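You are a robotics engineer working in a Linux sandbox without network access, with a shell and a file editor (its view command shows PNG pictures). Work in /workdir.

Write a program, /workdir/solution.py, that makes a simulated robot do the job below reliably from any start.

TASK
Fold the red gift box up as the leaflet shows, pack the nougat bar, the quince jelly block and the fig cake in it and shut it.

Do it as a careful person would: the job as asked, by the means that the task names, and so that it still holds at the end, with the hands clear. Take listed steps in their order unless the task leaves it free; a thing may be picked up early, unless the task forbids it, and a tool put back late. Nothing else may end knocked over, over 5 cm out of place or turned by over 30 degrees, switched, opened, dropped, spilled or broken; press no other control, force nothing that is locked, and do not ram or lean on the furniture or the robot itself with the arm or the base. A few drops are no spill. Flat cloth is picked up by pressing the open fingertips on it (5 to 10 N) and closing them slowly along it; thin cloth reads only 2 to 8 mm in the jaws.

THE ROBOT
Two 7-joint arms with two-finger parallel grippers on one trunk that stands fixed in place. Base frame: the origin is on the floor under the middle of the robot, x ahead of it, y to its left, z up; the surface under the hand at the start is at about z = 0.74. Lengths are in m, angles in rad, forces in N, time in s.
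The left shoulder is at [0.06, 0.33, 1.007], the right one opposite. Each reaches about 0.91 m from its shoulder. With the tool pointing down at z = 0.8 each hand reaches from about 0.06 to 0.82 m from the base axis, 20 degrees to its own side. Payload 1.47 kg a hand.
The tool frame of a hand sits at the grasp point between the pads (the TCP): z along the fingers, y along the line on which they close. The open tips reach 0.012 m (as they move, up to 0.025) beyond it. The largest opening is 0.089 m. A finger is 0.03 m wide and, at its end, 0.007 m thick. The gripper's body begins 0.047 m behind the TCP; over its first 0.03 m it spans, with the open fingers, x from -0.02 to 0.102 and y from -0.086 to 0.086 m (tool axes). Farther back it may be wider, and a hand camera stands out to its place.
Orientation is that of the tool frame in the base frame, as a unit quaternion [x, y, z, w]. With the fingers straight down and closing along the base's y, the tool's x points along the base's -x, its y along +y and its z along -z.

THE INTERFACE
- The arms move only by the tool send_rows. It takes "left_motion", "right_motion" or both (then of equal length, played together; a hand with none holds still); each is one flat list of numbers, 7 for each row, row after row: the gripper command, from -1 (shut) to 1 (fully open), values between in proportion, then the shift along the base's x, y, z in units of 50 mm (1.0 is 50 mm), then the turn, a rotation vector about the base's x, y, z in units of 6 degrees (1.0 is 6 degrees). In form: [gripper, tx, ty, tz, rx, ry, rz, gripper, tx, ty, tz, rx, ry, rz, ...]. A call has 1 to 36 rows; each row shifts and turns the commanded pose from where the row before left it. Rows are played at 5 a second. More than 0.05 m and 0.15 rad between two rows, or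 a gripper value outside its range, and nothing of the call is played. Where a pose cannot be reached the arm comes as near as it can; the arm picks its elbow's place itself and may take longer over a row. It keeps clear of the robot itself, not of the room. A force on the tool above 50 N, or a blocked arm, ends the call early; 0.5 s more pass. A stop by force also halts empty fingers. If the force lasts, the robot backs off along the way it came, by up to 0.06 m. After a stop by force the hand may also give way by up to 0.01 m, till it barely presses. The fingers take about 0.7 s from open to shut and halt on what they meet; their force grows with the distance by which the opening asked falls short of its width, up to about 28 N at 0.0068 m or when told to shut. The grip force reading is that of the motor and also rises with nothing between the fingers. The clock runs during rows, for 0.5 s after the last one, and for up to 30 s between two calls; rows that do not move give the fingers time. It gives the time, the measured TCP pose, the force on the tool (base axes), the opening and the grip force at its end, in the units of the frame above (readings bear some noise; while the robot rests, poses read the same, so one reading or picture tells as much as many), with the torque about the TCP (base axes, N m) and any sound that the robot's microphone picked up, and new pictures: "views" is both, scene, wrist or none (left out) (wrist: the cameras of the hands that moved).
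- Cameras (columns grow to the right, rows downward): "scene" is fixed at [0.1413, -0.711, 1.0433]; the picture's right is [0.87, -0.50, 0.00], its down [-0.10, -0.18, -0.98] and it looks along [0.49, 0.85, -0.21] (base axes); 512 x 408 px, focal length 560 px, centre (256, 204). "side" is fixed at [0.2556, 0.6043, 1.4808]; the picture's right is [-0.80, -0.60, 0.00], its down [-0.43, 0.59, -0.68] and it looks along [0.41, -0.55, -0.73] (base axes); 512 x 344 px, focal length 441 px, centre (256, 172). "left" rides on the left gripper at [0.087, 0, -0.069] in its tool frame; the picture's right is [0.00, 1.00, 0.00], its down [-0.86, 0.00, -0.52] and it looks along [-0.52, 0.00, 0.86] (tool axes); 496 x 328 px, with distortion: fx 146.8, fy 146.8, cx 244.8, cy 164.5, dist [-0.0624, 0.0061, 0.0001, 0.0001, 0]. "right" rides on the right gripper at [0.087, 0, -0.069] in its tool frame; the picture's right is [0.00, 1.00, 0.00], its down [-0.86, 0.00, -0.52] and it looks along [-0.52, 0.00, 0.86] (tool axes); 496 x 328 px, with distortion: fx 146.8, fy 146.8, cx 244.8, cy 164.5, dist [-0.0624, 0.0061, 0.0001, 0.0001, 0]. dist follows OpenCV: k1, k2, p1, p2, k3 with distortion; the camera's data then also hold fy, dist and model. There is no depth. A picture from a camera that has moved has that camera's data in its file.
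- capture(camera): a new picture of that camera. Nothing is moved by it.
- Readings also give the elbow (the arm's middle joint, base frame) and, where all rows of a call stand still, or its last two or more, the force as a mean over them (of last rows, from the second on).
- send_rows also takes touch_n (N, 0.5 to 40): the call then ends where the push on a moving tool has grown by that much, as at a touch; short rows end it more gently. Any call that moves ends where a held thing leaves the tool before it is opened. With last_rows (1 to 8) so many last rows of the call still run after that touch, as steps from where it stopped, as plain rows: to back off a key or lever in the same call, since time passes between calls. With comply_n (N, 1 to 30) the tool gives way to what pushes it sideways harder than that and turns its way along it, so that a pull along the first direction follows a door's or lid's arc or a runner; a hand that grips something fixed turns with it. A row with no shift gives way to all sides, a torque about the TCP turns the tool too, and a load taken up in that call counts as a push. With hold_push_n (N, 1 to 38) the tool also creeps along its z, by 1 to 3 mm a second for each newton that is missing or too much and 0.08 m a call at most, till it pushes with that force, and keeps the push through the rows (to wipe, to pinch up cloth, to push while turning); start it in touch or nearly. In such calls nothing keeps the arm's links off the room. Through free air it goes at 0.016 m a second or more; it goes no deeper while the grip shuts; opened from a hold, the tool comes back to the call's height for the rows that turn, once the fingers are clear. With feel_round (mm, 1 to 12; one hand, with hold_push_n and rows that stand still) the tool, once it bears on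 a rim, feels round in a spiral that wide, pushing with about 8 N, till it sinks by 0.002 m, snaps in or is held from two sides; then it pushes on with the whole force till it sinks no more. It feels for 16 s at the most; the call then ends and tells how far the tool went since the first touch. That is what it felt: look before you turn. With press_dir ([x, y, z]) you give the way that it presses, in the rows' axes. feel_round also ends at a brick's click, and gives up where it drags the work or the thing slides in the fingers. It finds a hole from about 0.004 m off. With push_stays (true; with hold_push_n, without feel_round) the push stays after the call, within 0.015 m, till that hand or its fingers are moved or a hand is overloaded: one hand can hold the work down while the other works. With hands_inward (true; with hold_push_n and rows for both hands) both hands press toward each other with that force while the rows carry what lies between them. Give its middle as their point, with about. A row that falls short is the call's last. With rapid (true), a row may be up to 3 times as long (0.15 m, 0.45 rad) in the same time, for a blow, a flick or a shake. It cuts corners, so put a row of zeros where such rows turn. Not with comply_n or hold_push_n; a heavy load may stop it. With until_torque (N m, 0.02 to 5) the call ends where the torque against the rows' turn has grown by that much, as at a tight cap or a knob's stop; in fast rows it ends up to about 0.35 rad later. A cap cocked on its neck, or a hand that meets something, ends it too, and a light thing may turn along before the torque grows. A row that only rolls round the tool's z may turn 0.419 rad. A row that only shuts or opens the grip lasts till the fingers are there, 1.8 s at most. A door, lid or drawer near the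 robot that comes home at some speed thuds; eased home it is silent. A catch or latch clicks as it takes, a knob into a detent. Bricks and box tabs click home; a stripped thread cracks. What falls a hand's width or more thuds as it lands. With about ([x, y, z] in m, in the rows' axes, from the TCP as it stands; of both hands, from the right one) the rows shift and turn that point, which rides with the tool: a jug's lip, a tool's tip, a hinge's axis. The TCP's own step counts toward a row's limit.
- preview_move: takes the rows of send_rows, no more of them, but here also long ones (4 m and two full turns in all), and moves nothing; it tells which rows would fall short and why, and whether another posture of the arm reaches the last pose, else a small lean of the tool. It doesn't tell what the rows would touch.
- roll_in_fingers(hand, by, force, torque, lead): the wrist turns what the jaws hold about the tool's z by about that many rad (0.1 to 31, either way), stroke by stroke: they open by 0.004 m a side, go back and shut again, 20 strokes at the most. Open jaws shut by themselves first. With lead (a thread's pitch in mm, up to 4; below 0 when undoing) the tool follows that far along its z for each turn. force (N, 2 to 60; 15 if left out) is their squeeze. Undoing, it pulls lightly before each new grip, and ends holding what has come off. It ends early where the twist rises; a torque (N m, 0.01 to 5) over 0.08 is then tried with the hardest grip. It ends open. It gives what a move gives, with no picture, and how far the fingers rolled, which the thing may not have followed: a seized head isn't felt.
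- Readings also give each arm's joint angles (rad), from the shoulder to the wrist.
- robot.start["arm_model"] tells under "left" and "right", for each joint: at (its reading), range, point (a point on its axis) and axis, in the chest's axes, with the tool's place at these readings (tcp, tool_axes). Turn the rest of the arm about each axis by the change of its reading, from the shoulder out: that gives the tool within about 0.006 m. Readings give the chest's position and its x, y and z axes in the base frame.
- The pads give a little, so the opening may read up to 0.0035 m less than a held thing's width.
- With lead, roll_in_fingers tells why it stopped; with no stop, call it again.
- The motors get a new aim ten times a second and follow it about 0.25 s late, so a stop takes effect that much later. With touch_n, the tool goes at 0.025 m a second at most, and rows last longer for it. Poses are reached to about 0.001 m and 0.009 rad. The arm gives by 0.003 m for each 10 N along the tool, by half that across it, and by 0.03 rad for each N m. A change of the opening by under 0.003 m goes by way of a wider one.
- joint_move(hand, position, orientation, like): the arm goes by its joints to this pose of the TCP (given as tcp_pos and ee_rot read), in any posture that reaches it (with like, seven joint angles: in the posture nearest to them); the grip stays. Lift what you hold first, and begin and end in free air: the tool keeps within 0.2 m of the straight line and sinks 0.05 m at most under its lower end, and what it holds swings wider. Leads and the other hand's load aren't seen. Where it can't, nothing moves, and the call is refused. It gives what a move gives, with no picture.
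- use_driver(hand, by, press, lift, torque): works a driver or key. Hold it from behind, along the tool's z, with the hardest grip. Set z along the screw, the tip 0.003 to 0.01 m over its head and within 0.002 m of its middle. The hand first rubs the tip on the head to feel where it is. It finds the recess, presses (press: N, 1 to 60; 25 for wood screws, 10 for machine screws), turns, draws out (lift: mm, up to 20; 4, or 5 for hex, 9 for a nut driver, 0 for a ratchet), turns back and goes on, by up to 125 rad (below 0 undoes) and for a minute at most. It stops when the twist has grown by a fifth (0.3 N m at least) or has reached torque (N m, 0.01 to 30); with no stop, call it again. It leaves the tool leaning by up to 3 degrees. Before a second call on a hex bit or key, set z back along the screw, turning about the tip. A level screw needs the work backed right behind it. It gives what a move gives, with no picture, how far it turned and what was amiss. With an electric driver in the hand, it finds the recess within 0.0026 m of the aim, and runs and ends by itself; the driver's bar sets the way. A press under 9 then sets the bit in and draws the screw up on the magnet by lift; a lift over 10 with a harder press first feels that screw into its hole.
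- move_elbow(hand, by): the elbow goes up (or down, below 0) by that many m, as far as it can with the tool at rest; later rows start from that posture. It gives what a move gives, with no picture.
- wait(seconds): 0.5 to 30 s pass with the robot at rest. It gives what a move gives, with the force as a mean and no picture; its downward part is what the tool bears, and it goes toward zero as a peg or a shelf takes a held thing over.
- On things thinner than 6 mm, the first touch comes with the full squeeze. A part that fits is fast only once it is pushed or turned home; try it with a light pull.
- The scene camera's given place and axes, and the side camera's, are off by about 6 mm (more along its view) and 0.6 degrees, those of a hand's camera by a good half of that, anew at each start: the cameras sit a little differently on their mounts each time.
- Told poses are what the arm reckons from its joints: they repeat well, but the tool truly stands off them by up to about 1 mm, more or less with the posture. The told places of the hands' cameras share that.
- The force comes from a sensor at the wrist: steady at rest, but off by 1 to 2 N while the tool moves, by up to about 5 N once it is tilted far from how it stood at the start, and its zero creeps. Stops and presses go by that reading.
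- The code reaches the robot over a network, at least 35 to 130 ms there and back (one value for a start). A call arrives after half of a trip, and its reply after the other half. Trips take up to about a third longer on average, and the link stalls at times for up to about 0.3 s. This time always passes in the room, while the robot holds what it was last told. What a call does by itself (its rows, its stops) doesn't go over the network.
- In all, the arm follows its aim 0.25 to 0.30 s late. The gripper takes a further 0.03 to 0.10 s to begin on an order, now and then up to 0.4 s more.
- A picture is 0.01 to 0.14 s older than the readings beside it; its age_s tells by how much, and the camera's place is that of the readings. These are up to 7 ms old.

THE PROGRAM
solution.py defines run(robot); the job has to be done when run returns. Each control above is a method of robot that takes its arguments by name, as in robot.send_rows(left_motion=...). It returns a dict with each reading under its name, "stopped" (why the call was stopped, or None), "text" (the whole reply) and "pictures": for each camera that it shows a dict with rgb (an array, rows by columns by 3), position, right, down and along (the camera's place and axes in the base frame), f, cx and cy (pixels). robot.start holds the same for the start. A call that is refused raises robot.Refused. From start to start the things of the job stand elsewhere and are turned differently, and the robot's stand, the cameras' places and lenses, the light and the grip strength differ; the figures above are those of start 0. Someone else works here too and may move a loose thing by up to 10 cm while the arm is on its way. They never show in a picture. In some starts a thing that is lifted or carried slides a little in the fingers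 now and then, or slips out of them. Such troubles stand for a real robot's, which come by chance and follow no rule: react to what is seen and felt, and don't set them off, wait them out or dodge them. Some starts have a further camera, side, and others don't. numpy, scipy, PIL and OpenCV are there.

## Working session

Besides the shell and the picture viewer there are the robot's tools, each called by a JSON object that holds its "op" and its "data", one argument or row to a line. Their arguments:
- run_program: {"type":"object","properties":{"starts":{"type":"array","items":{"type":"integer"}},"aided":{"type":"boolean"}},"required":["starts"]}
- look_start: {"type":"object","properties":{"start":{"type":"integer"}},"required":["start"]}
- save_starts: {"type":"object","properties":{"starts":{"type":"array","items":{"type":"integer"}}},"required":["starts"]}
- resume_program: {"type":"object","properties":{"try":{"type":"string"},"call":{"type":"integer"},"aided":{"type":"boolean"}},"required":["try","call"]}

Start 0 reads:
t: 0.0
left_tcp_pos: [0.4598, 0.1852, 1.0225]
left_ee_rot: [0.0, 1.0, -0.001, 0.0]
left_wrist_force: [0.0, 0.0, 0.0]
left_ft_torque: [0.0, 0.0, 0.0]
left_finger_gap: 0.0887
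left_grasp_force: 0.1
left_joint angles: [1.309, -0.288, -0.859, 2.068, -0.225, 1.271, -2.604]
left_elbow: [0.0849, 0.3889, 1.298]
right_tcp_pos: [0.6024, -0.2465, 0.9854]
right_ee_rot: [0.0, 1.0, 0.0, 0.0]
right_wrist_force: [0.0, 0.0, 0.0]
right_ft_torque: [0.0, 0.0, 0.0]
right_finger_gap: 0.0887
right_grasp_force: 0.0
right_joint angles: [-0.881, 0.752, 1.449, 1.62, -0.752, 1.452, -2.506]
right_elbow: [0.231, -0.4549, 1.217]
chest position: [-0.0, 0.0001, 1.0069]
chest axes: [[1.0, 0.0004, 0.0], [-0.0004, 1.0, 0.0], [0.0, 0.0, 1.0]]
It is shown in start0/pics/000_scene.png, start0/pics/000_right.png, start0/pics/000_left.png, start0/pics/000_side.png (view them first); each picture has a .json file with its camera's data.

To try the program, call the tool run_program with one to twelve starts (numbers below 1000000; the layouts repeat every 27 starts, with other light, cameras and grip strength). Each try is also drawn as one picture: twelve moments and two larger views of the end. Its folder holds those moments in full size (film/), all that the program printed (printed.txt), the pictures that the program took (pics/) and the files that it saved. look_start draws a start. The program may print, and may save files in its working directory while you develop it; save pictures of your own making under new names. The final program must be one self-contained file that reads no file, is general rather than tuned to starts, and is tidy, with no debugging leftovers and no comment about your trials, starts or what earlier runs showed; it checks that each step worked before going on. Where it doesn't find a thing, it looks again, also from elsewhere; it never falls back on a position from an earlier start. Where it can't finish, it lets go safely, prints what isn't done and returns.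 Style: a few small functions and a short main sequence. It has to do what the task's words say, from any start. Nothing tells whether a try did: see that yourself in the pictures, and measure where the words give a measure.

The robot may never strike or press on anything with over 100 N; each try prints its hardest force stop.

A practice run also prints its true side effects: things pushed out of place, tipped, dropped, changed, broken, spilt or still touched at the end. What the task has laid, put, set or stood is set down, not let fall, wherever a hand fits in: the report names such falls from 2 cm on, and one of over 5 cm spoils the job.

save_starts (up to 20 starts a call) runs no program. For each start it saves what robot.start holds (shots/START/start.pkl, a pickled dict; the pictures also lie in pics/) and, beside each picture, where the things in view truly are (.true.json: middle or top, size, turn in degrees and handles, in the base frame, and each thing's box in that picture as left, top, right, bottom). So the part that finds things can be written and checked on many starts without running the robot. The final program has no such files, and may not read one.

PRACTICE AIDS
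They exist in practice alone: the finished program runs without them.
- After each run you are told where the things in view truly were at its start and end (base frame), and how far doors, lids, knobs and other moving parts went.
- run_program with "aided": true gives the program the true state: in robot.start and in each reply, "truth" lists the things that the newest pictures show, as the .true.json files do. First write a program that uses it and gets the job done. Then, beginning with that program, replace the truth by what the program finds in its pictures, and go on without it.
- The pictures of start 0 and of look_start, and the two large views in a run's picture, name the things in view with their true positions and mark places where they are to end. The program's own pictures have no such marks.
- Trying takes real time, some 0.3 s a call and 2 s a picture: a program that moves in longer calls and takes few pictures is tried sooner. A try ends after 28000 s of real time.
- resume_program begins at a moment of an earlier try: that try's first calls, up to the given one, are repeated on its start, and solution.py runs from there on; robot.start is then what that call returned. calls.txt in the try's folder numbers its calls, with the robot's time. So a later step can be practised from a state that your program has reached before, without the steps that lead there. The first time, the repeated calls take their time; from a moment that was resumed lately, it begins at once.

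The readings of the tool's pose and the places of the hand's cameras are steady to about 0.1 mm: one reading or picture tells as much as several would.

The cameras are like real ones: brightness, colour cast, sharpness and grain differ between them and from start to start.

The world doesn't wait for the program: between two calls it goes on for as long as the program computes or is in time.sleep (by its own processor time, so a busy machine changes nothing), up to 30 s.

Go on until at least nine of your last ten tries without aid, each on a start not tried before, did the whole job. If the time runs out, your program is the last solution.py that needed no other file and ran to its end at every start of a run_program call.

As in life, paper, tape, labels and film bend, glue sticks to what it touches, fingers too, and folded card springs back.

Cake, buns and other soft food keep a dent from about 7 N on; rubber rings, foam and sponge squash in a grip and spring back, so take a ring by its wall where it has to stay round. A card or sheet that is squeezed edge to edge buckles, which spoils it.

```bash
cd /workdir; ls -laR . | head -50; cat start0/pics/*.json
```

```text
.:
total 16
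drwxr-xr-x  4 agent agent 4096 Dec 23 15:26 .
drwxr-xr-x 22 root  root  4096 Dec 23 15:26 ..
drwxr-xr-x  2 agent agent 4096 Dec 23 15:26 pics
drwxr-xr-x  3 agent agent 4096 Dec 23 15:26 start0

./pics:
total 8
drwxr-xr-x 2 agent agent 4096 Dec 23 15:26 .
drwxr-xr-x 4 agent agent 4096 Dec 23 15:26 ..

./start0:
total 12
drwxr-xr-x 3 agent agent 4096 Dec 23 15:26 .
drwxr-xr-x 4 agent agent 4096 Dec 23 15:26 ..
drwxr-xr-x 2 agent agent 4096 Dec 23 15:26 pics

./start0/pics:
total 1204
drwxr-xr-x 2 agent agent   4096 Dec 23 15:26 .
drwxr-xr-x 3 agent agent   4096 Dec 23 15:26 ..
-rw-r--r-- 1 agent agent    274 Jan  1  1970 000_left.json
-rw-r--r-- 1 agent agent 288684 Jan  1  1970 000_left.png
-rw-r--r-- 1 agent agent    276 Jan  1  1970 000_right.json
-rw-r--r-- 1 agent agent 270564 Jan  1  1970 000_right.png
-rw-r--r-- 1 agent agent    197 Jan  1  1970 000_scene.json
-rw-r--r-- 1 agent agent 342574 Jan  1  1970 000_scene.png
-rw-r--r-- 1 agent agent    197 Jan  1  1970 000_side.json
-rw-r--r-- 1 agent agent 297513 Jan  1  1970 000_side.png
{"position": [0.3723, 0.1853, 1.0917], "right": [0.0002, 1.0, -0.0016], "down": [0.8557, 0.0006, 0.5176], "along": [0.5176, -0.0014, -0.8557], "f": 146.8, "cx": 244.8, "cy": 164.5, "fy": 146.8, "dist": [-0.0624, 0.0061, 0.0001, 0.0001, 0], "model": "radial", "age_s": 0.096}{"position": [0.5156, -0.2466, 1.0543], "right": [0.0003, 1.0, -0.0003], "down": [0.8562, -0.0001, 0.5168], "along": [0.5168, -0.0004, -0.8562], "f": 146.8, "cx": 244.8, "cy": 164.5, "fy": 146.8, "dist": [-0.0624, 0.0061, 0.0001, 0.0001, 0], "model": "radial", "age_s": 0.077}{"position": [0.1413, -0.711, 1.0433], "right": [0.8672, -0.498, 0.0], "down": [-0.1031, -0.1796, -0.9783], "along": [0.4872, 0.8484, -0.2071], "f": 560.5, "cx": 256.0, "cy": 204.0, "age_s": 0.096}{"position":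 [0.2556, 0.6043, 1.4808], "right": [-0.803, -0.596, 0.0], "down": [-0.4349, 0.5859, -0.6838], "along": [0.4076, -0.5491, -0.7297], "f": 441.1, "cx": 256.0, "cy": 172.0, "age_s": 0.083}
```

View /workdir/start0/pics/000_scene.png

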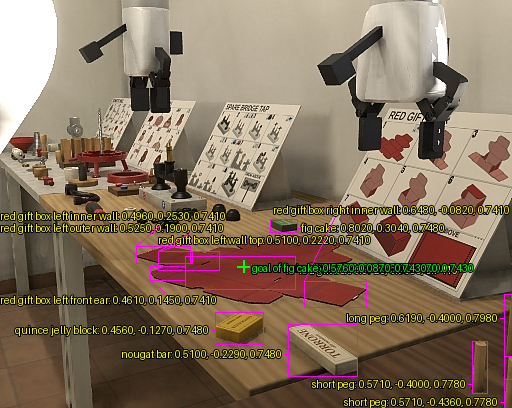

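View /workdir/start0/pics/000_right.png

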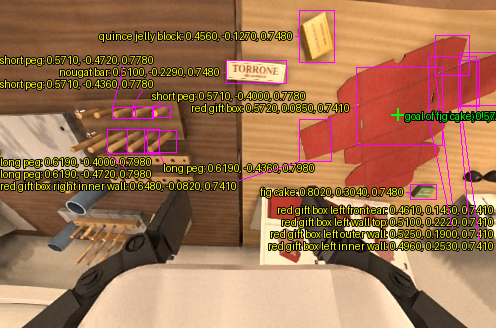

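View /workdir/start0/pics/000_left.png

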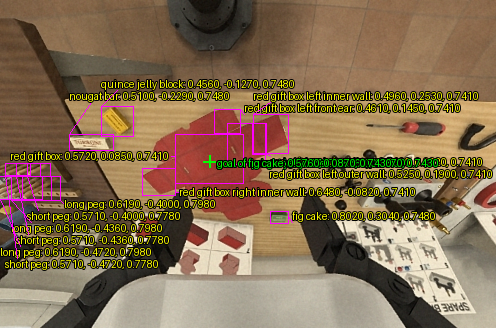

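View /workdir/start0/pics/000_side.png

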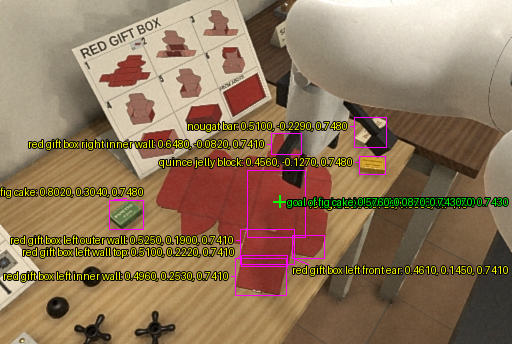

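{"op": "save_starts", "data": {
  "starts": [0,1,2,3,4,5,6,7,8,9,10,11,12,13,14,15,16,17,18,19]
}}

```text
shots/0: start.pkl, pics/000_scene.true.json, pics/000_right.true.json, pics/000_left.true.json, pics/000_side.true.json
shots/1: start.pkl, pics/000_scene.true.json, pics/000_right.true.json, pics/000_left.true.json, pics/000_side.true.json
shots/2: start.pkl, pics/000_scene.true.json, pics/000_right.true.json, pics/000_left.true.json, pics/000_side.true.json
shots/3: start.pkl, pics/000_scene.true.json, pics/000_right.true.json, pics/000_left.true.json, pics/000_side.true.json
shots/4: start.pkl, pics/000_scene.true.json, pics/000_right.true.json, pics/000_left.true.json, pics/000_side.true.json
shots/5: start.pkl, pics/000_scene.true.json, pics/000_right.true.json, pics/000_left.true.json, pics/000_side.true.json
shots/6: start.pkl, pics/000_scene.true.json, pics/000_right.true.json, pics/000_left.true.json, pics/000_side.true.json
shots/7: start.pkl, pics/000_scene.true.json, pics/000_right.true.json, pics/000_left.true.json, pics/000_side.true.json
shots/8: start.pkl, pics/000_scene.true.json, pics/000_right.true.json, pics/000_left.true.json, pics/000_side.true.json
shots/9: start.pkl, pics/000_scene.true.json, pics/000_right.true.json, pics/000_left.true.json, pics/000_side.true.json
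shots/10: start.pkl, pics/000_scene.true.json, pics/000_right.true.json, pics/000_left.true.json, pics/000_side.true.json
shots/11: start.pkl, pics/000_scene.true.json, pics/000_right.true.json, pics/000_left.true.json, pics/000_side.true.json
shots/12: start.pkl, pics/000_scene.true.json, pics/000_right.true.json, pics/000_left.true.json, pics/000_side.true.json
shots/13: start.pkl, pics/000_scene.true.json, pics/000_right.true.json, pics/000_left.true.json, pics/000_side.true.json
shots/14: start.pkl, pics/000_scene.true.json, pics/000_right.true.json, pics/000_left.true.json, pics/000_side.true.json
shots/15: start.pkl, pics/000_scene.true.json, pics/000_right.true.json, pics/000_left.true.json, pics/000_side.true.json
shots/16: start.pkl, pics/000_scene.true.json, pics/000_right.true.json, pics/000_left.true.json, pics/000_side.true.json
shots/17: start.pkl, pics/000_scene.true.json, pics/000_right.true.json, pics/000_left.true.json, pics/000_side.true.json
shots/18: start.pkl, pics/000_scene.true.json, pics/000_right.true.json, pics/000_left.true.json, pics/000_side.true.json
shots/19: start.pkl, pics/000_scene.true.json, pics/000_right.true.json, pics/000_left.true.json, pics/000_side.true.json
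```

```bash
cd /workdir; nproc; free -g; python3 -V; pip list 2>/dev/null; ls -R shots | head -40
```

```text
2
               total        used        free      shared  buff/cache   available
Mem:               3           0           3           0           0           3
Swap:              0           0           0
Python 3.13.15
shots:
0
1
10
11
12
13
14
15
16
17
18
19
2
3
4
5
6
7
8
9

shots/0:
pics
start.pkl

shots/0/pics:
000_left.json
000_left.png
000_left.true.json
000_right.json
000_right.png
000_right.true.json
000_scene.json
000_scene.png
000_scene.true.json
000_side.json
000_side.png
000_side.true.json
```

{"op": "save_starts", "data": {
  "starts": [20,21,22,23,24,25,26]
}}

```text
shots/20: start.pkl, pics/000_scene.true.json, pics/000_right.true.json, pics/000_left.true.json, pics/000_side.true.json
shots/21: start.pkl, pics/000_scene.true.json, pics/000_right.true.json, pics/000_left.true.json, pics/000_side.true.json
shots/22: start.pkl, pics/000_scene.true.json, pics/000_right.true.json, pics/000_left.true.json, pics/000_side.true.json
shots/23: start.pkl, pics/000_scene.true.json, pics/000_right.true.json, pics/000_left.true.json, pics/000_side.true.json
shots/24: start.pkl, pics/000_scene.true.json, pics/000_right.true.json, pics/000_left.true.json, pics/000_side.true.json
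shots/25: start.pkl, pics/000_scene.true.json, pics/000_right.true.json, pics/000_left.true.json, pics/000_side.true.json
shots/26: start.pkl, pics/000_scene.true.json, pics/000_right.true.json, pics/000_left.true.json, pics/000_side.true.json
```

```bash
cd /workdir; cat shots/0/pics/000_left.true.json; echo; cat shots/0/pics/000_side.true.json; echo; python3 -c "
import pickle
d=pickle.load(open('shots/0/start.pkl','rb'))
for k,v in d.items():
    if k=='pictures':
        for c,p in v.items(): print(c,{a:(b if a!='rgb' else b.shape) for a,b in p.items()})
    else: print(k,v)
"
```

```text
{"time_s": 0.0, "things": [{"name": "red gift box", "centre": [0.572, 0.085, 0.741], "size": [0.166, 0.093, 0.003], "yaw": -66.0, "tilt": 0, "foot_top_z": [0.74, 0.743], "box": [175, 134, 243, 183]}, {"name": "nougat bar", "centre": [0.51, -0.229, 0.748], "size": [0.105, 0.03, 0.016], "yaw": 87.0, "tilt": 0, "foot_top_z": [0.74, 0.756], "box": [69, 134, 113, 150]}, {"name": "red gift box inside", "top": [0.576, 0.087, 0.743], "size": [0.122, 0.066], "yaw": -66.0}, {"name": "quince jelly block", "centre": [0.456, -0.127, 0.748], "size": [0.056, 0.038, 0.016], "yaw": -152.0, "tilt": 0, "foot_top_z": [0.74, 0.756], "box": [101, 106, 133, 136]}, {"name": "fig cake", "centre": [0.802, 0.304, 0.748], "size": [0.056, 0.04, 0.016], "yaw": -94.0, "tilt": 0, "foot_top_z": [0.74, 0.756], "box": [270, 211, 288, 223]}, {"name": "long peg", "centre": [0.619, -0.4, 0.798], "size": [0.01, 0.01, 0.105], "yaw": 90.0, "tilt": 0, "foot_top_z": [0.746, 0.851], "box": [22, 176, 60, 200]}, {"name": "short peg", "centre": [0.571, -0.4, 0.778], "size": [0.01, 0.01, 0.065], "yaw": 90.0, "tilt": 0, "foot_top_z": [0.746, 0.811], "box": [27, 163, 50, 176]}, {"name": "long peg", "centre": [0.619, -0.436, 0.798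], "size": [0.01, 0.01, 0.105], "yaw": 90.0, "tilt": 0, "foot_top_z": [0.746, 0.851], "box": [11, 176, 51, 200]}, {"name": "short peg", "centre": [0.571, -0.436, 0.778], "size": [0.01, 0.01, 0.065], "yaw": 90.0, "tilt": 0, "foot_top_z": [0.746, 0.811], "box": [16, 163, 40, 176]}, {"name": "red gift box left front ear", "centre": [0.461, 0.145, 0.741], "handles": [[0.459, 0.16, 0.741]], "moves": "turns", "axis": [0.91, 0.41, 0.0], "pivot": [0.468, 0.126, 0.741], "now": -0.0, "shut_open": [90.0, 0.0], "box": [214, 109, 240, 133]}, {"name": "red gift box left wall top", "centre": [0.51, 0.222, 0.741], "moves": "turns", "axis": [0.91, 0.41, 0.0], "pivot": [0.512, 0.219, 0.741], "now": -0.0, "shut_open": [90.0, 0.0], "box": [252, 123, 266, 154]}, {"name": "red gift box left outer wall", "centre": [0.525, 0.19, 0.741], "moves": "turns", "axis": [0.91, 0.41, 0.0], "pivot": [0.538, 0.161, 0.741], "now": -0.0, "shut_open": [90.0, 0.0], "box": [227, 123, 265, 164]}, {"name": "red gift box left inner wall", "centre": [0.496, 0.253, 0.741], "handles": [[0.487, 0.274, 0.741]], "moves": "turns", "axis": [0.91, 0.41, 0.0], "pivot": [0.509, 0.225, 0.741], "now": -0.0, "shut_open": [90.0, 0.0], "box": [253, 114, 288, 153]}, {"name": "long peg", "centre": [0.619, -0.472, 0.798], "size": [0.01, 0.01, 0.105], "yaw": 90.0, "tilt": 0, "foot_top_z": [0.746, 0.851], "box": [-1, 176, 42, 199]}, {"name": "red gift box right inner wall", "centre": [0.648, -0.082, 0.741], "handles": [[0.658, -0.103, 0.741]], "moves": "turns", "axis": [-0.91, -0.41, 0.0], "pivot": [0.636, -0.054, 0.741], "now": -0.0, "shut_open": [90.0, 0.0], "box": [142, 168, 175, 195]}, {"name": "short peg", "centre": [0.571, -0.472, 0.778], "size": [0.01, 0.01, 0.065], "yaw": 90.0, "tilt": 0, "foot_top_z": [0.746, 0.811], "box":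 [5, 163, 30, 175]}]}
{"time_s": 0.0, "things": [{"name": "red gift box", "centre": [0.572, 0.085, 0.741], "size": [0.166, 0.093, 0.003], "yaw": -66.0, "tilt": 0, "foot_top_z": [0.74, 0.743], "box": [247, 170, 305, 237]}, {"name": "nougat bar", "centre": [0.51, -0.229, 0.748], "size": [0.105, 0.03, 0.016], "yaw": 87.0, "tilt": 0, "foot_top_z": [0.74, 0.756], "box": [354, 117, 386, 147]}, {"name": "red gift box inside", "top": [0.576, 0.087, 0.743], "size": [0.122, 0.066], "yaw": -66.0}, {"name": "quince jelly block", "centre": [0.456, -0.127, 0.748], "size": [0.056, 0.038, 0.016], "yaw": -152.0, "tilt": 0, "foot_top_z": [0.74, 0.756], "box": [359, 156, 385, 174]}, {"name": "fig cake", "centre": [0.802, 0.304, 0.748], "size": [0.056, 0.04, 0.016], "yaw": -94.0, "tilt": 0, "foot_top_z": [0.74, 0.756], "box": [109, 200, 143, 229]}, {"name": "long peg", "centre": [0.619, -0.4, 0.798], "size": [0.01, 0.01, 0.105], "yaw": 90.0, "tilt": 0, "foot_top_z": [0.746, 0.851]}, {"name": "short peg", "centre": [0.571, -0.4, 0.778], "size": [0.01, 0.01, 0.065], "yaw": 90.0, "tilt": 0, "foot_top_z": [0.746, 0.811]}, {"name": "long peg", "centre": [0.619, -0.436, 0.798], "size": [0.01, 0.01, 0.105], "yaw": 90.0, "tilt": 0, "foot_top_z": [0.746, 0.851]}, {"name": "short peg", "centre": [0.571, -0.436, 0.778], "size": [0.01, 0.01, 0.065], "yaw": 90.0, "tilt": 0, "foot_top_z": [0.746, 0.811]}, {"name": "red gift box left front ear", "centre": [0.461, 0.145, 0.741], "handles": [[0.459, 0.16, 0.741]], "moves": "turns", "axis": [0.91, 0.41, 0.0], "pivot": [0.468, 0.126, 0.741], "now": -0.0, "shut_open": [90.0, 0.0], "box": [292, 235, 324, 258]}, {"name": "red gift box left wall top", "centre": [0.51, 0.222, 0.741], "moves": "turns", "axis": [0.91, 0.41, 0.0], "pivot": [0.512, 0.219, 0.741], "now":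 -0.0, "shut_open": [90.0, 0.0], "box": [241, 255, 287, 266]}, {"name": "red gift box left outer wall", "centre": [0.525, 0.19, 0.741], "moves": "turns", "axis": [0.91, 0.41, 0.0], "pivot": [0.538, 0.161, 0.741], "now": -0.0, "shut_open": [90.0, 0.0], "box": [240, 229, 294, 264]}, {"name": "red gift box left inner wall", "centre": [0.496, 0.253, 0.741], "handles": [[0.487, 0.274, 0.741]], "moves": "turns", "axis": [0.91, 0.41, 0.0], "pivot": [0.509, 0.225, 0.741], "now": -0.0, "shut_open": [90.0, 0.0], "box": [235, 258, 286, 295]}, {"name": "long peg", "centre": [0.619, -0.472, 0.798], "size": [0.01, 0.01, 0.105], "yaw": 90.0, "tilt": 0, "foot_top_z": [0.746, 0.851]}, {"name": "red gift box right inner wall", "centre": [0.648, -0.082, 0.741], "handles": [[0.658, -0.103, 0.741]], "moves": "turns", "axis": [-0.91, -0.41, 0.0], "pivot": [0.636, -0.054, 0.741], "now": -0.0, "shut_open": [90.0, 0.0], "box": [271, 133, 301, 154]}, {"name": "short peg", "centre": [0.571, -0.472, 0.778], "size": [0.01, 0.01, 0.065], "yaw": 90.0, "tilt": 0, "foot_top_z": [0.746, 0.811]}]}
stopped None
text t: 0.0
left_tcp_pos: [0.4598, 0.1852, 1.0225]
left_ee_rot: [0.0, 1.0, -0.001, 0.0]
left_wrist_force: [0.0, 0.0, 0.0]
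left_ft_torque: [0.0, 0.0, 0.0]
left_finger_gap: 0.0887
left_grasp_force: 0.1
left_joint angles: [1.309, -0.288, -0.859, 2.068, -0.225, 1.271, -2.604]
left_elbow: [0.0849, 0.3889, 1.298]
right_tcp_pos: [0.6024, -0.2465, 0.9854]
right_ee_rot: [0.0, 1.0, 0.0, 0.0]
right_wrist_force: [0.0, 0.0, 0.0]
right_ft_torque: [0.0, 0.0, 0.0]
right_finger_gap: 0.0887
right_grasp_force: 0.0
right_joint angles: [-0.881, 0.752, 1.449, 1.62, -0.752, 1.452, -2.506]
right_elbow: [0.231, -0.4549, 1.217]
chest position: [-0.0, 0.0001, 1.0069]
chest axes: [[1.0, 0.0004, 0.0], [-0.0004, 1.0, 0.0], [0.0, 0.0, 1.0]]
t 0.0
left_tcp_pos [0.4598, 0.1852, 1.0225]
left_ee_rot [0.0, 1.0, -0.001, 0.0]
left_wrist_force [0.0, 0.0, 0.0]
left_ft_torque [0.0, 0.0, 0.0]
left_finger_gap 0.0887
left_grasp_force 0.1
left_joint angles [1.309, -0.288, -0.859, 2.068, -0.225, 1.271, -2.604]
left_elbow [0.0849, 0.3889, 1.298]
right_tcp_pos [0.6024, -0.2465, 0.9854]
right_ee_rot [0.0, 1.0, 0.0, 0.0]
right_wrist_force [0.0, 0.0, 0.0]
right_ft_torque [0.0, 0.0, 0.0]
right_finger_gap 0.0887
right_grasp_force 0.0
right_joint angles [-0.881, 0.752, 1.449, 1.62, -0.752, 1.452, -2.506]
right_elbow [0.231, -0.4549, 1.217]
chest position [-0.0, 0.0001, 1.0069]
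chest axes [[1.0, 0.0004, 0.0], [-0.0004, 1.0, 0.0], [0.0, 0.0, 1.0]]
scene {'position': array([ 0.1413, -0.711 ,  1.0433]), 'right': array([ 0.8672, -0.498 ,  0.    ]), 'down': array([-0.1031, -0.1796, -0.9783]), 'along': array([ 0.4872,  0.8484, -0.2071]), 'f': 560.5, 'cx': 256.0, 'cy': 204.0, 'age_s': 0.096, 'rgb': (408, 512, 3)}
right {'position': array([ 0.5156, -0.2466,  1.0543]), 'right': array([ 3.e-04,  1.e+00, -3.e-04]), 'down': array([ 8.562e-01, -1.000e-04,  5.168e-01]), 'along': array([ 5.168e-01, -4.000e-04, -8.562e-01]), 'f': 146.8, 'cx': 244.8, 'cy': 164.5, 'fy': 146.8, 'dist': array([-0.0624,  0.0061,  0.0001,  0.0001,  0.    ]), 'model': 'radial', 'age_s': 0.077, 'rgb': (328, 496, 3)}
left {'position': array([0.3723, 0.1853, 1.0917]), 'right': array([ 2.0e-04,  1.0e+00, -1.6e-03]), 'down': array([8.557e-01, 6.000e-04, 5.176e-01]), 'along': array([ 0.5176, -0.0014, -0.8557]), 'f': 146.8, 'cx': 244.8, 'cy': 164.5, 'fy': 146.8, 'dist': array([-0.0624,  0.0061,  0.0001,  0.0001,  0.    ]), 'model': 'radial', 'age_s': 0.096, 'rgb': (328, 496, 3)}
side {'position': array([0.2556, 0.6043, 1.4808]), 'right': array([-0.803, -0.596,  0.   ]), 'down': array([-0.4349,  0.5859, -0.6838]), 'along': array([ 0.4076, -0.5491, -0.7297]), 'f': 441.1, 'cx': 256.0, 'cy': 172.0, 'age_s': 0.083, 'rgb': (344, 512, 3)}
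arm_model {'left': {'at': [1.3083, -0.2878, -0.85853, 2.06769, -0.22497, 1.2706, -2.60403], 'range': [[-3.05433, 3.05433], [-2.02458, 2.05949], [-3.05433, 3.05433], [-0.05236, 3.15905], [-3.05433, 3.05433], [-1.65806, 3.10669], [-3.05433, 3.05433]], 'point': [[0.06, 0.33, 0.0], [0.06, 0.33, 0.0], [0.0384, 0.4103, 0.281], [0.0853, 0.3889, 0.2907], [0.3944, 0.2246, 0.2622], [0.3944, 0.2246, 0.2622], [0.4597, 0.1855, 0.1653]], 'axis': [[0.0, 0.0, -1.0], [0.9657, 0.2595, 0.0], [0.0736, -0.2741, -0.9589], [0.4428, 0.8705, -0.2148], [-0.8207, 0.49, 0.294], [0.5122, 0.8589, -0.0016], [-0.0007, 0.0023, 1.0]], 'slides': [False, False, False, False, False, False, False], 'tcp': [0.4598, 0.1851, 0.0155], 'tool_axes': [[-1.0, 0.0001, -0.0007], [0.0001, 1.0, -0.0023], [0.0007, -0.0023, -1.0]]}, 'right': {'at': [-0.88122, 0.75189, 1.4495, 1.62036, -0.75189, 1.45246, -2.50647], 'range': [[-3.05433, 3.05433], [-2.02458, 2.05949], [-3.05433, 3.05433], [-0.05236, 3.15905], [-3.05433, 3.05433], [-1.65806, 3.10669], [-3.05433, 3.05433]], 'point': [[0.06, -0.33, 0.0], [0.06, -0.33, 0.0], [0.1873, -0.4844, 0.214], [0.2305, -0.4548, 0.2097], [0.5411, -0.2918, 0.2252], [0.5411, -0.2918, 0.2252], [0.6023, -0.2468, 0.1282]], 'axis': [[0.0, 0.0, 1.0], [0.7715, 0.6363, 0.0], [0.4346, -0.5269, 0.7304], [-0.368, 0.6364, 0.678], [0.7995, 0.5888, -0.1187], [-0.593, 0.8052, -0.0003], [-0.0003, -0.0006, -1.0]], 'slides': [False, False, False, False, False, False, False], 'tcp': [0.6022, -0.2468, -0.0216], 'tool_axes': [[-1.0, 0.0003, 0.0003], [0.0003, 1.0, -0.0006], [-0.0003, -0.0006, -1.0]]}}
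```

```bash
cd /workdir; mkdir -p tools view; cat > tools/overview.py <<'E'
import json,glob,pickle,numpy as np
from PIL import Image
for s in range(27):
    th={}
    for f in glob.glob(f'shots/{s}/pics/*.true.json'):
        for t in json.load(open(f))['things']: th.setdefault(t['name'],t)
    d=pickle.load(open(f'shots/{s}/start.pkl','rb'))
    o=f"{s:2d} "
    for n in ['red gift box','nougat bar','quince jelly block','fig cake']:
        t=th.get(n)
        o+= f"| {n[:3]} {t['centre']} {t['size']} {t['yaw']:.0f} " if t else f'| {n} none'
    print(o, list(d['pictures']), d['left_tcp_pos'], d['right_tcp_pos'])
    print('     ',[n for n in th if not n.startswith('red gift') and n not in ['nougat bar','quince jelly block','fig cake']], [n[13:] for n in th if n.startswith('red gift box ')])
E
python3 tools/overview.py
```

```text
 0 | red [0.572, 0.085, 0.741] [0.166, 0.093, 0.003] -66 | nou [0.51, -0.229, 0.748] [0.105, 0.03, 0.016] 87 | qui [0.456, -0.127, 0.748] [0.056, 0.038, 0.016] -152 | fig [0.802, 0.304, 0.748] [0.056, 0.04, 0.016] -94  ['scene', 'right', 'left', 'side'] [0.4598, 0.1852, 1.0225] [0.6024, -0.2465, 0.9854]
      ['long peg', 'short peg'] ['inside', 'left front ear', 'left wall top', 'left outer wall', 'left inner wall', 'right inner wall']
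 1 | red [0.476, 0.035, 0.741] [0.166, 0.093, 0.003] 149 | nou [0.412, -0.255, 0.748] [0.105, 0.03, 0.016] 139 | qui [0.594, -0.206, 0.748] [0.056, 0.038, 0.016] 20 | fig [0.76, 0.266, 0.748] [0.056, 0.04, 0.016] 99  ['scene', 'right', 'left', 'side'] [0.415, 0.2061, 1.029] [0.4048, -0.2243, 1.0637]
      ['cross head'] ['inside', 'right front ear', 'right wall top', 'right outer wall', 'right inner wall', 'front wall', 'tuck flap', 'left lid wing', 'lid', 'right back ear', 'left back ear']
 2 | red [0.569, -0.012, 0.741] [0.166, 0.093, 0.003] -90 | nou [0.437, -0.216, 0.748] [0.105, 0.03, 0.016] 90 | qui [0.728, -0.229, 0.748] [0.056, 0.038, 0.016] 119 | fig [0.751, 0.193, 0.748] [0.056, 0.04, 0.016] -3  ['scene', 'right', 'left', 'side'] [0.4277, 0.1767, 1.0468] [0.5472, -0.3509, 1.0181]
      ['long peg', 'short peg'] ['inside', 'right inner wall', 'left front ear', 'right wall top', 'left inner wall', 'left wall top']
 3 | red [0.597, -0.048, 0.741] [0.166, 0.093, 0.003] -81 | nou [0.559, -0.391, 0.748] [0.105, 0.03, 0.016] -146 | qui [0.747, -0.208, 0.748] [0.056, 0.038, 0.016] -108 | fig [0.668, 0.186, 0.748] [0.056, 0.04, 0.016] 45  ['scene', 'right', 'left', 'side'] [0.448, 0.1157, 0.997] [0.4712, -0.3129, 1.0466]
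      ['cross head'] ['inside', 'left front ear', 'left inner wall', 'left wall top', 'left outer wall', 'front wall', 'left back ear', 'right front ear', 'right inner wall', 'right wall top', 'right outer wall']
 4 | red [0.561, -0.011, 0.741] [0.166, 0.093, 0.003] 18 | nou [0.637, -0.19, 0.748] [0.105, 0.03, 0.016] 103 | qui [0.732, -0.157, 0.748] [0.056, 0.038, 0.016] 157 | fig [0.539, 0.357, 0.748] [0.056, 0.04, 0.016] -6  ['scene', 'right', 'left', 'side'] [0.4202, 0.1923, 1.0267] [0.4872, -0.2563, 1.0163]
      ['long peg', 'short peg'] ['inside', 'tuck flap', 'left lid wing', 'lid', 'left front ear', 'left back ear']
 5 | red [0.457, -0.036, 0.741] [0.166, 0.093, 0.003] -57 | nou [0.583, -0.383, 0.748] [0.105, 0.03, 0.016] -39 | qui [0.671, -0.192, 0.748] [0.056, 0.038, 0.016] -177 | fig [0.724, 0.127, 0.748] [0.056, 0.04, 0.016] -179  ['scene', 'right', 'left', 'side'] [0.4395, 0.1455, 1.0151] [0.4002, -0.233, 1.0608]
      ['cross head'] ['inside', 'left back ear', 'left wall top', 'left inner wall', 'left lid wing', 'left outer wall', 'back wall', 'left front ear', 'lid', 'right front ear', 'tuck flap']
 6 | red [0.484, 0.046, 0.741] [0.166, 0.093, 0.003] -106 | nou [0.435, -0.242, 0.748] [0.105, 0.03, 0.016] 13 | qui [0.662, -0.149, 0.748] [0.056, 0.038, 0.016] 122 | fig [0.662, 0.207, 0.748] [0.056, 0.04, 0.016] 167  ['scene', 'right', 'left', 'side'] [0.4407, 0.1414, 1.0011] [0.4353, -0.159, 1.0459]
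      [] ['inside', 'left front ear', 'left outer wall', 'front wall', 'left wall top', 'left inner wall', 'left back ear', 'right inner wall', 'back wall', 'right wall top', 'right front ear', 'right outer wall']
 7 | red [0.448, 0.03, 0.741] [0.166, 0.093, 0.003] -84 | nou [0.678, -0.22, 0.748] [0.105, 0.03, 0.016] 126 | qui [0.475, -0.24, 0.748] [0.056, 0.038, 0.016] -42 | fig [0.691, 0.286, 0.748] [0.056, 0.04, 0.016] 125  ['scene', 'right', 'left', 'side'] [0.4346, 0.1594, 1.0317] [0.4757, -0.1684, 0.984]
      [] ['inside', 'right inner wall', 'right wall top', 'right outer wall', 'right back ear', 'right front ear', 'left outer wall', 'left wall top', 'left inner wall', 'left back ear', 'left front ear', 'right lid wing']
 8 | red [0.547, -0.036, 0.741] [0.166, 0.093, 0.003] -103 | nou [0.717, -0.233, 0.748] [0.105, 0.03, 0.016] -88 | qui [0.633, -0.243, 0.748] [0.056, 0.038, 0.016] -100 | fig [0.667, 0.204, 0.748] [0.056, 0.04, 0.016] 86  ['scene', 'right', 'left', 'side'] [0.3805, 0.0956, 1.0807] [0.4195, -0.1952, 1.035]
      ['short peg', 'long peg'] ['inside', 'right front ear', 'right inner wall', 'right wall top', 'right outer wall', 'front wall', 'right back ear', 'left front ear', 'back wall', 'left outer wall']
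 9 | red [0.486, 0.082, 0.741] [0.166, 0.093, 0.003] -84 | nou [0.393, -0.123, 0.748] [0.105, 0.03, 0.016] 56 | qui [0.729, -0.168, 0.748] [0.056, 0.038, 0.016] -45 | fig [0.667, 0.328, 0.748] [0.056, 0.04, 0.016] -143  ['scene', 'right', 'left', 'side'] [0.5435, 0.3353, 1.0197] [0.3743, -0.1153, 1.0765]
      ['cross head', 'bell cover', 'finial nut'] ['inside', 'left inner wall', 'left wall top', 'left back ear', 'left outer wall', 'left lid wing', 'right front ear', 'left front ear']
10 | red [0.627, 0.058, 0.741] [0.166, 0.093, 0.003] 64 | nou [0.451, -0.227, 0.748] [0.105, 0.03, 0.016] -38 | qui [0.6, -0.202, 0.748] [0.056, 0.038, 0.016] -3 | fig [0.658, 0.319, 0.748] [0.056, 0.04, 0.016] -33  ['scene', 'right', 'left', 'side'] [0.4142, 0.206, 1.0829] [0.5409, -0.2478, 0.9747]
      ['long peg', 'short peg'] ['inside', 'left inner wall', 'left wall top', 'left outer wall', 'left front ear', 'left back ear']
11 | red [0.564, -0.002, 0.741] [0.166, 0.093, 0.003] -59 | nou [0.757, -0.184, 0.748] [0.105, 0.03, 0.016] 71 | qui [0.802, -0.29, 0.748] [0.056, 0.038, 0.016] -1 | fig [0.715, 0.246, 0.748] [0.056, 0.04, 0.016] 27  ['scene', 'right', 'left', 'side'] [0.4349, 0.1587, 1.0063] [0.4105, -0.2137, 1.0814]
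      ['cross head'] ['inside', 'left inner wall', 'left wall top', 'left outer wall', 'left front ear', 'left back ear', 'front wall', 'left lid wing', 'back wall', 'right front ear', 'lid']
12 | red [0.48, -0.004, 0.741] [0.166, 0.093, 0.003] -78 | nou [0.453, -0.236, 0.748] [0.105, 0.03, 0.016] 175 | qui [0.684, -0.191, 0.748] [0.056, 0.038, 0.016] 179 | fig [0.658, 0.193, 0.748] [0.056, 0.04, 0.016] -98  ['scene', 'right', 'left', 'side'] [0.3686, 0.1318, 1.0799] [0.4166, -0.2016, 1.0426]
      ['short peg'] ['inside', 'right front ear', 'right inner wall', 'right wall top', 'right outer wall', 'left front ear', 'left wall top', 'left inner wall', 'left outer wall', 'front wall', 'right back ear']
13 | red [0.523, -0.07, 0.741] [0.166, 0.093, 0.003] -75 | nou [0.67, -0.273, 0.748] [0.105, 0.03, 0.016] -138 | qui [0.612, -0.402, 0.748] [0.056, 0.038, 0.016] 100 | fig [0.589, 0.143, 0.748] [0.056, 0.04, 0.016] -176  ['scene', 'right', 'left', 'side'] [0.4503, 0.1083, 0.9725] [0.419, -0.3499, 1.0541]
      ['cross head'] ['inside', 'left inner wall', 'left wall top', 'left outer wall', 'left front ear', 'left back ear', 'front wall', 'left lid wing', 'back wall', 'lid', 'right front ear']
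14 | red [0.452, -0.033, 0.741] [0.166, 0.093, 0.003] -106 | nou [0.457, -0.281, 0.748] [0.105, 0.03, 0.016] 173 | qui [0.647, -0.242, 0.748] [0.056, 0.038, 0.016] 34 | fig [0.561, 0.255, 0.748] [0.056, 0.04, 0.016] -20  ['scene', 'right', 'left', 'side'] [0.5892, 0.2322, 0.9852] [0.4207, -0.1924, 1.0272]
      ['cross head', 'bell cover'] ['inside', 'left inner wall', 'right wall top', 'right inner wall', 'left wall top', 'right outer wall', 'right back ear', 'right front ear', 'left outer wall', 'left back ear']
15 | red [0.582, -0.081, 0.741] [0.166, 0.093, 0.003] -60 | nou [0.617, -0.358, 0.748] [0.105, 0.03, 0.016] -79 | qui [0.819, -0.262, 0.748] [0.056, 0.038, 0.016] 80 | fig [0.634, 0.234, 0.748] [0.056, 0.04, 0.016] -45  ['scene', 'right', 'left', 'side'] [0.3808, 0.0918, 1.0598] [0.5478, -0.2978, 1.0083]
      ['long peg', 'short peg'] ['inside', 'right front ear', 'right inner wall', 'right wall top', 'right outer wall', 'front wall', 'left inner wall', 'left wall top']
16 | red [0.52, 0.089, 0.741] [0.166, 0.093, 0.003] -84 | nou [0.63, -0.219, 0.748] [0.105, 0.03, 0.016] -66 | qui [0.717, -0.223, 0.748] [0.056, 0.038, 0.016] -33 | fig [0.776, 0.288, 0.748] [0.056, 0.04, 0.016] 145  ['scene', 'right', 'left', 'side'] [0.4709, 0.2044, 0.9909] [0.4221, -0.1905, 1.0626]
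      ['cross head'] ['inside', 'left outer wall', 'left front ear', 'left wall top', 'left inner wall', 'left back ear', 'front wall', 'back wall', 'left lid wing', 'right front ear', 'lid']
17 | red [0.582, 0.035, 0.741] [0.166, 0.093, 0.003] -68 | nou [0.451, -0.254, 0.748] [0.105, 0.03, 0.016] -65 | qui [0.623, -0.263, 0.748] [0.056, 0.038, 0.016] 26 | fig [0.618, 0.226, 0.748] [0.056, 0.04, 0.016] -88  ['scene', 'right', 'left', 'side'] [0.4457, 0.125, 1.0549] [0.4189, -0.1965, 1.0708]
      ['cross head'] ['inside', 'left front ear', 'left wall top', 'left outer wall', 'left inner wall', 'front wall', 'left back ear', 'right front ear', 'back wall', 'left lid wing', 'right wall top']
18 | red [0.598, -0.019, 0.741] [0.166, 0.093, 0.003] -91 | nou [0.648, -0.279, 0.748] [0.105, 0.03, 0.016] -145 | qui [0.706, -0.159, 0.748] [0.056, 0.038, 0.016] 39 | fig [0.707, 0.187, 0.748] [0.056, 0.04, 0.016] 78  ['scene', 'right', 'left', 'side'] [0.4343, 0.1603, 1.0132] [0.3908, -0.2482, 1.0818]
      ['cross head'] ['inside', 'left front ear', 'left inner wall', 'left wall top', 'left outer wall', 'front wall', 'left back ear', 'right front ear', 'right inner wall', 'right wall top', 'back wall']
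19 | red [0.542, 0.004, 0.741] [0.166, 0.093, 0.003] -87 | nou [0.613, -0.344, 0.748] [0.105, 0.03, 0.016] -136 | qui [0.483, -0.289, 0.748] [0.056, 0.038, 0.016] -101 | fig [0.697, 0.207, 0.748] [0.056, 0.04, 0.016] 116  ['scene', 'right', 'left', 'side'] [0.4432, 0.1315, 1.0449] [0.3792, -0.2659, 1.0815]
      ['cross head'] ['inside', 'left front ear', 'left wall top', 'left outer wall', 'left inner wall', 'front wall', 'left back ear', 'back wall', 'right front ear', 'right inner wall', 'left lid wing']
20 | red [0.49, 0.013, 0.741] [0.166, 0.093, 0.003] -80 | nou [0.569, -0.296, 0.748] [0.105, 0.03, 0.016] 19 | qui [0.701, -0.159, 0.748] [0.056, 0.038, 0.016] 60 | fig [0.788, 0.195, 0.748] [0.056, 0.04, 0.016] 177  ['scene', 'right', 'left', 'side'] [0.3787, 0.1001, 1.0601] [0.3919, -0.2462, 1.0817]
      [] ['inside', 'left front ear', 'left outer wall', 'left wall top', 'front wall', 'left inner wall', 'left back ear', 'right inner wall', 'right front ear', 'back wall', 'right wall top', 'right outer wall']
21 | red [0.539, 0.074, 0.741] [0.166, 0.093, 0.003] -93 | nou [0.654, -0.19, 0.748] [0.105, 0.03, 0.016] 42 | qui [0.651, -0.101, 0.748] [0.056, 0.038, 0.016] 165 | fig [0.585, 0.335, 0.748] [0.056, 0.04, 0.016] 134  ['scene', 'right', 'left', 'side'] [0.6146, 0.2484, 0.9852] [0.381, -0.092, 1.068]
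      ['bell cover', 'cross head'] ['inside', 'left inner wall', 'left wall top', 'left back ear', 'left outer wall', 'left lid wing', 'left front ear', 'back wall', 'lid', 'front wall']
22 | red [0.483, 0.034, 0.741] [0.166, 0.093, 0.003] -79 | nou [0.588, -0.172, 0.748] [0.105, 0.03, 0.016] 105 | qui [0.405, -0.161, 0.748] [0.056, 0.038, 0.016] 23 | fig [0.628, 0.272, 0.748] [0.056, 0.04, 0.016] -79  ['scene', 'right', 'left', 'side'] [0.422, 0.1906, 1.0067] [0.4409, -0.1407, 1.0652]
      [] ['inside', 'left wall top', 'left inner wall', 'left outer wall', 'left front ear', 'left back ear', 'front wall', 'right front ear', 'left lid wing', 'back wall', 'right wall top', 'right inner wall']
23 | red [0.526, -0.019, 0.741] [0.166, 0.093, 0.003] -110 | nou [0.6, -0.29, 0.748] [0.105, 0.03, 0.016] -154 | qui [0.73, -0.228, 0.748] [0.056, 0.038, 0.016] 132 | fig [0.457, 0.199, 0.748] [0.056, 0.04, 0.016] -83  ['scene', 'right', 'left', 'side'] [0.3806, 0.0917, 1.0781] [0.4008, -0.2301, 1.0443]
      [] ['inside', 'right inner wall', 'right wall top', 'right outer wall', 'right front ear', 'left front ear', 'front wall', 'right back ear', 'left outer wall', 'left wall top', 'right lid wing', 'left inner wall']
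24 | red [0.494, 0.076, 0.741] [0.166, 0.093, 0.003] -73 | nou [0.727, -0.14, 0.748] [0.105, 0.03, 0.016] -49 | qui [0.612, -0.177, 0.748] [0.056, 0.038, 0.016] -89 | fig [0.624, 0.369, 0.748] [0.056, 0.04, 0.016] 4  ['scene', 'right', 'left', 'side'] [0.418, 0.1979, 1.0663] [0.4338, -0.1616, 1.0038]
      ['short peg', 'long peg'] ['inside', 'right front ear', 'right inner wall', 'right wall top', 'right outer wall', 'left wall top', 'left outer wall', 'left front ear', 'left inner wall', 'front wall']
25 | red [0.537, 0.136, 0.741] [0.166, 0.093, 0.003] -87 | nou [0.734, -0.129, 0.748] [0.105, 0.03, 0.016] -15 | qui [0.672, -0.053, 0.748] [0.056, 0.038, 0.016] 16 | fig [0.65, 0.353, 0.748] [0.056, 0.04, 0.016] 90  ['scene', 'right', 'left', 'side'] [0.3931, 0.2443, 1.0819] [0.392, -0.5539, 1.0789]
      ['short peg', 'long peg'] ['inside', 'left front ear', 'front wall', 'left outer wall', 'left wall top', 'left inner wall']
26 | red [0.581, 0.016, 0.741] [0.166, 0.093, 0.003] -76 | nou [0.686, -0.241, 0.748] [0.105, 0.03, 0.016] -77 | qui [0.534, -0.198, 0.748] [0.056, 0.038, 0.016] -158 | fig [0.688, 0.247, 0.748] [0.056, 0.04, 0.016] -129  ['scene', 'right', 'left', 'side'] [0.3673, 0.1352, 1.0753] [0.45, -0.2139, 0.9962]
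      ['short peg'] ['inside', 'right front ear', 'right inner wall', 'right wall top', 'right outer wall', 'front wall', 'left front ear', 'right back ear', 'left inner wall', 'left wall top', 'left outer wall']
```

```bash
cd /workdir; cat > tools/mont.py <<'E'
import sys,pickle,numpy as np
from PIL import Image,ImageDraw
cam=sys.argv[1]; ss=list(map(int,sys.argv[2:]))
ims=[]
for s in ss:
    d=pickle.load(open(f'shots/{s}/start.pkl','rb'))
    if cam in d['pictures']:
        im=Image.fromarray(d['pictures'][cam]['rgb']); ImageDraw.Draw(im).text((3,3),str(s),fill=(0,255,0)); ims.append(im)
W=max(i.width for i in ims);H=max(i.height for i in ims)
M=Image.new('RGB',(W*3,H*((len(ims)+2)//3)))
for k,i in enumerate(ims): M.paste(i,(k%3*W,k//3*H))
M.save(f'view/m_{cam}.png')
E
python3 tools/mont.py scene 0 1 2 3 4 5 6 7 8; python3 tools/mont.py left 0 1 2 3 4 5 6 7 8;python3 tools/mont.py side 0 1 2 3 4 5 6 7 8 9 10 11
```

```text
(no output)
```

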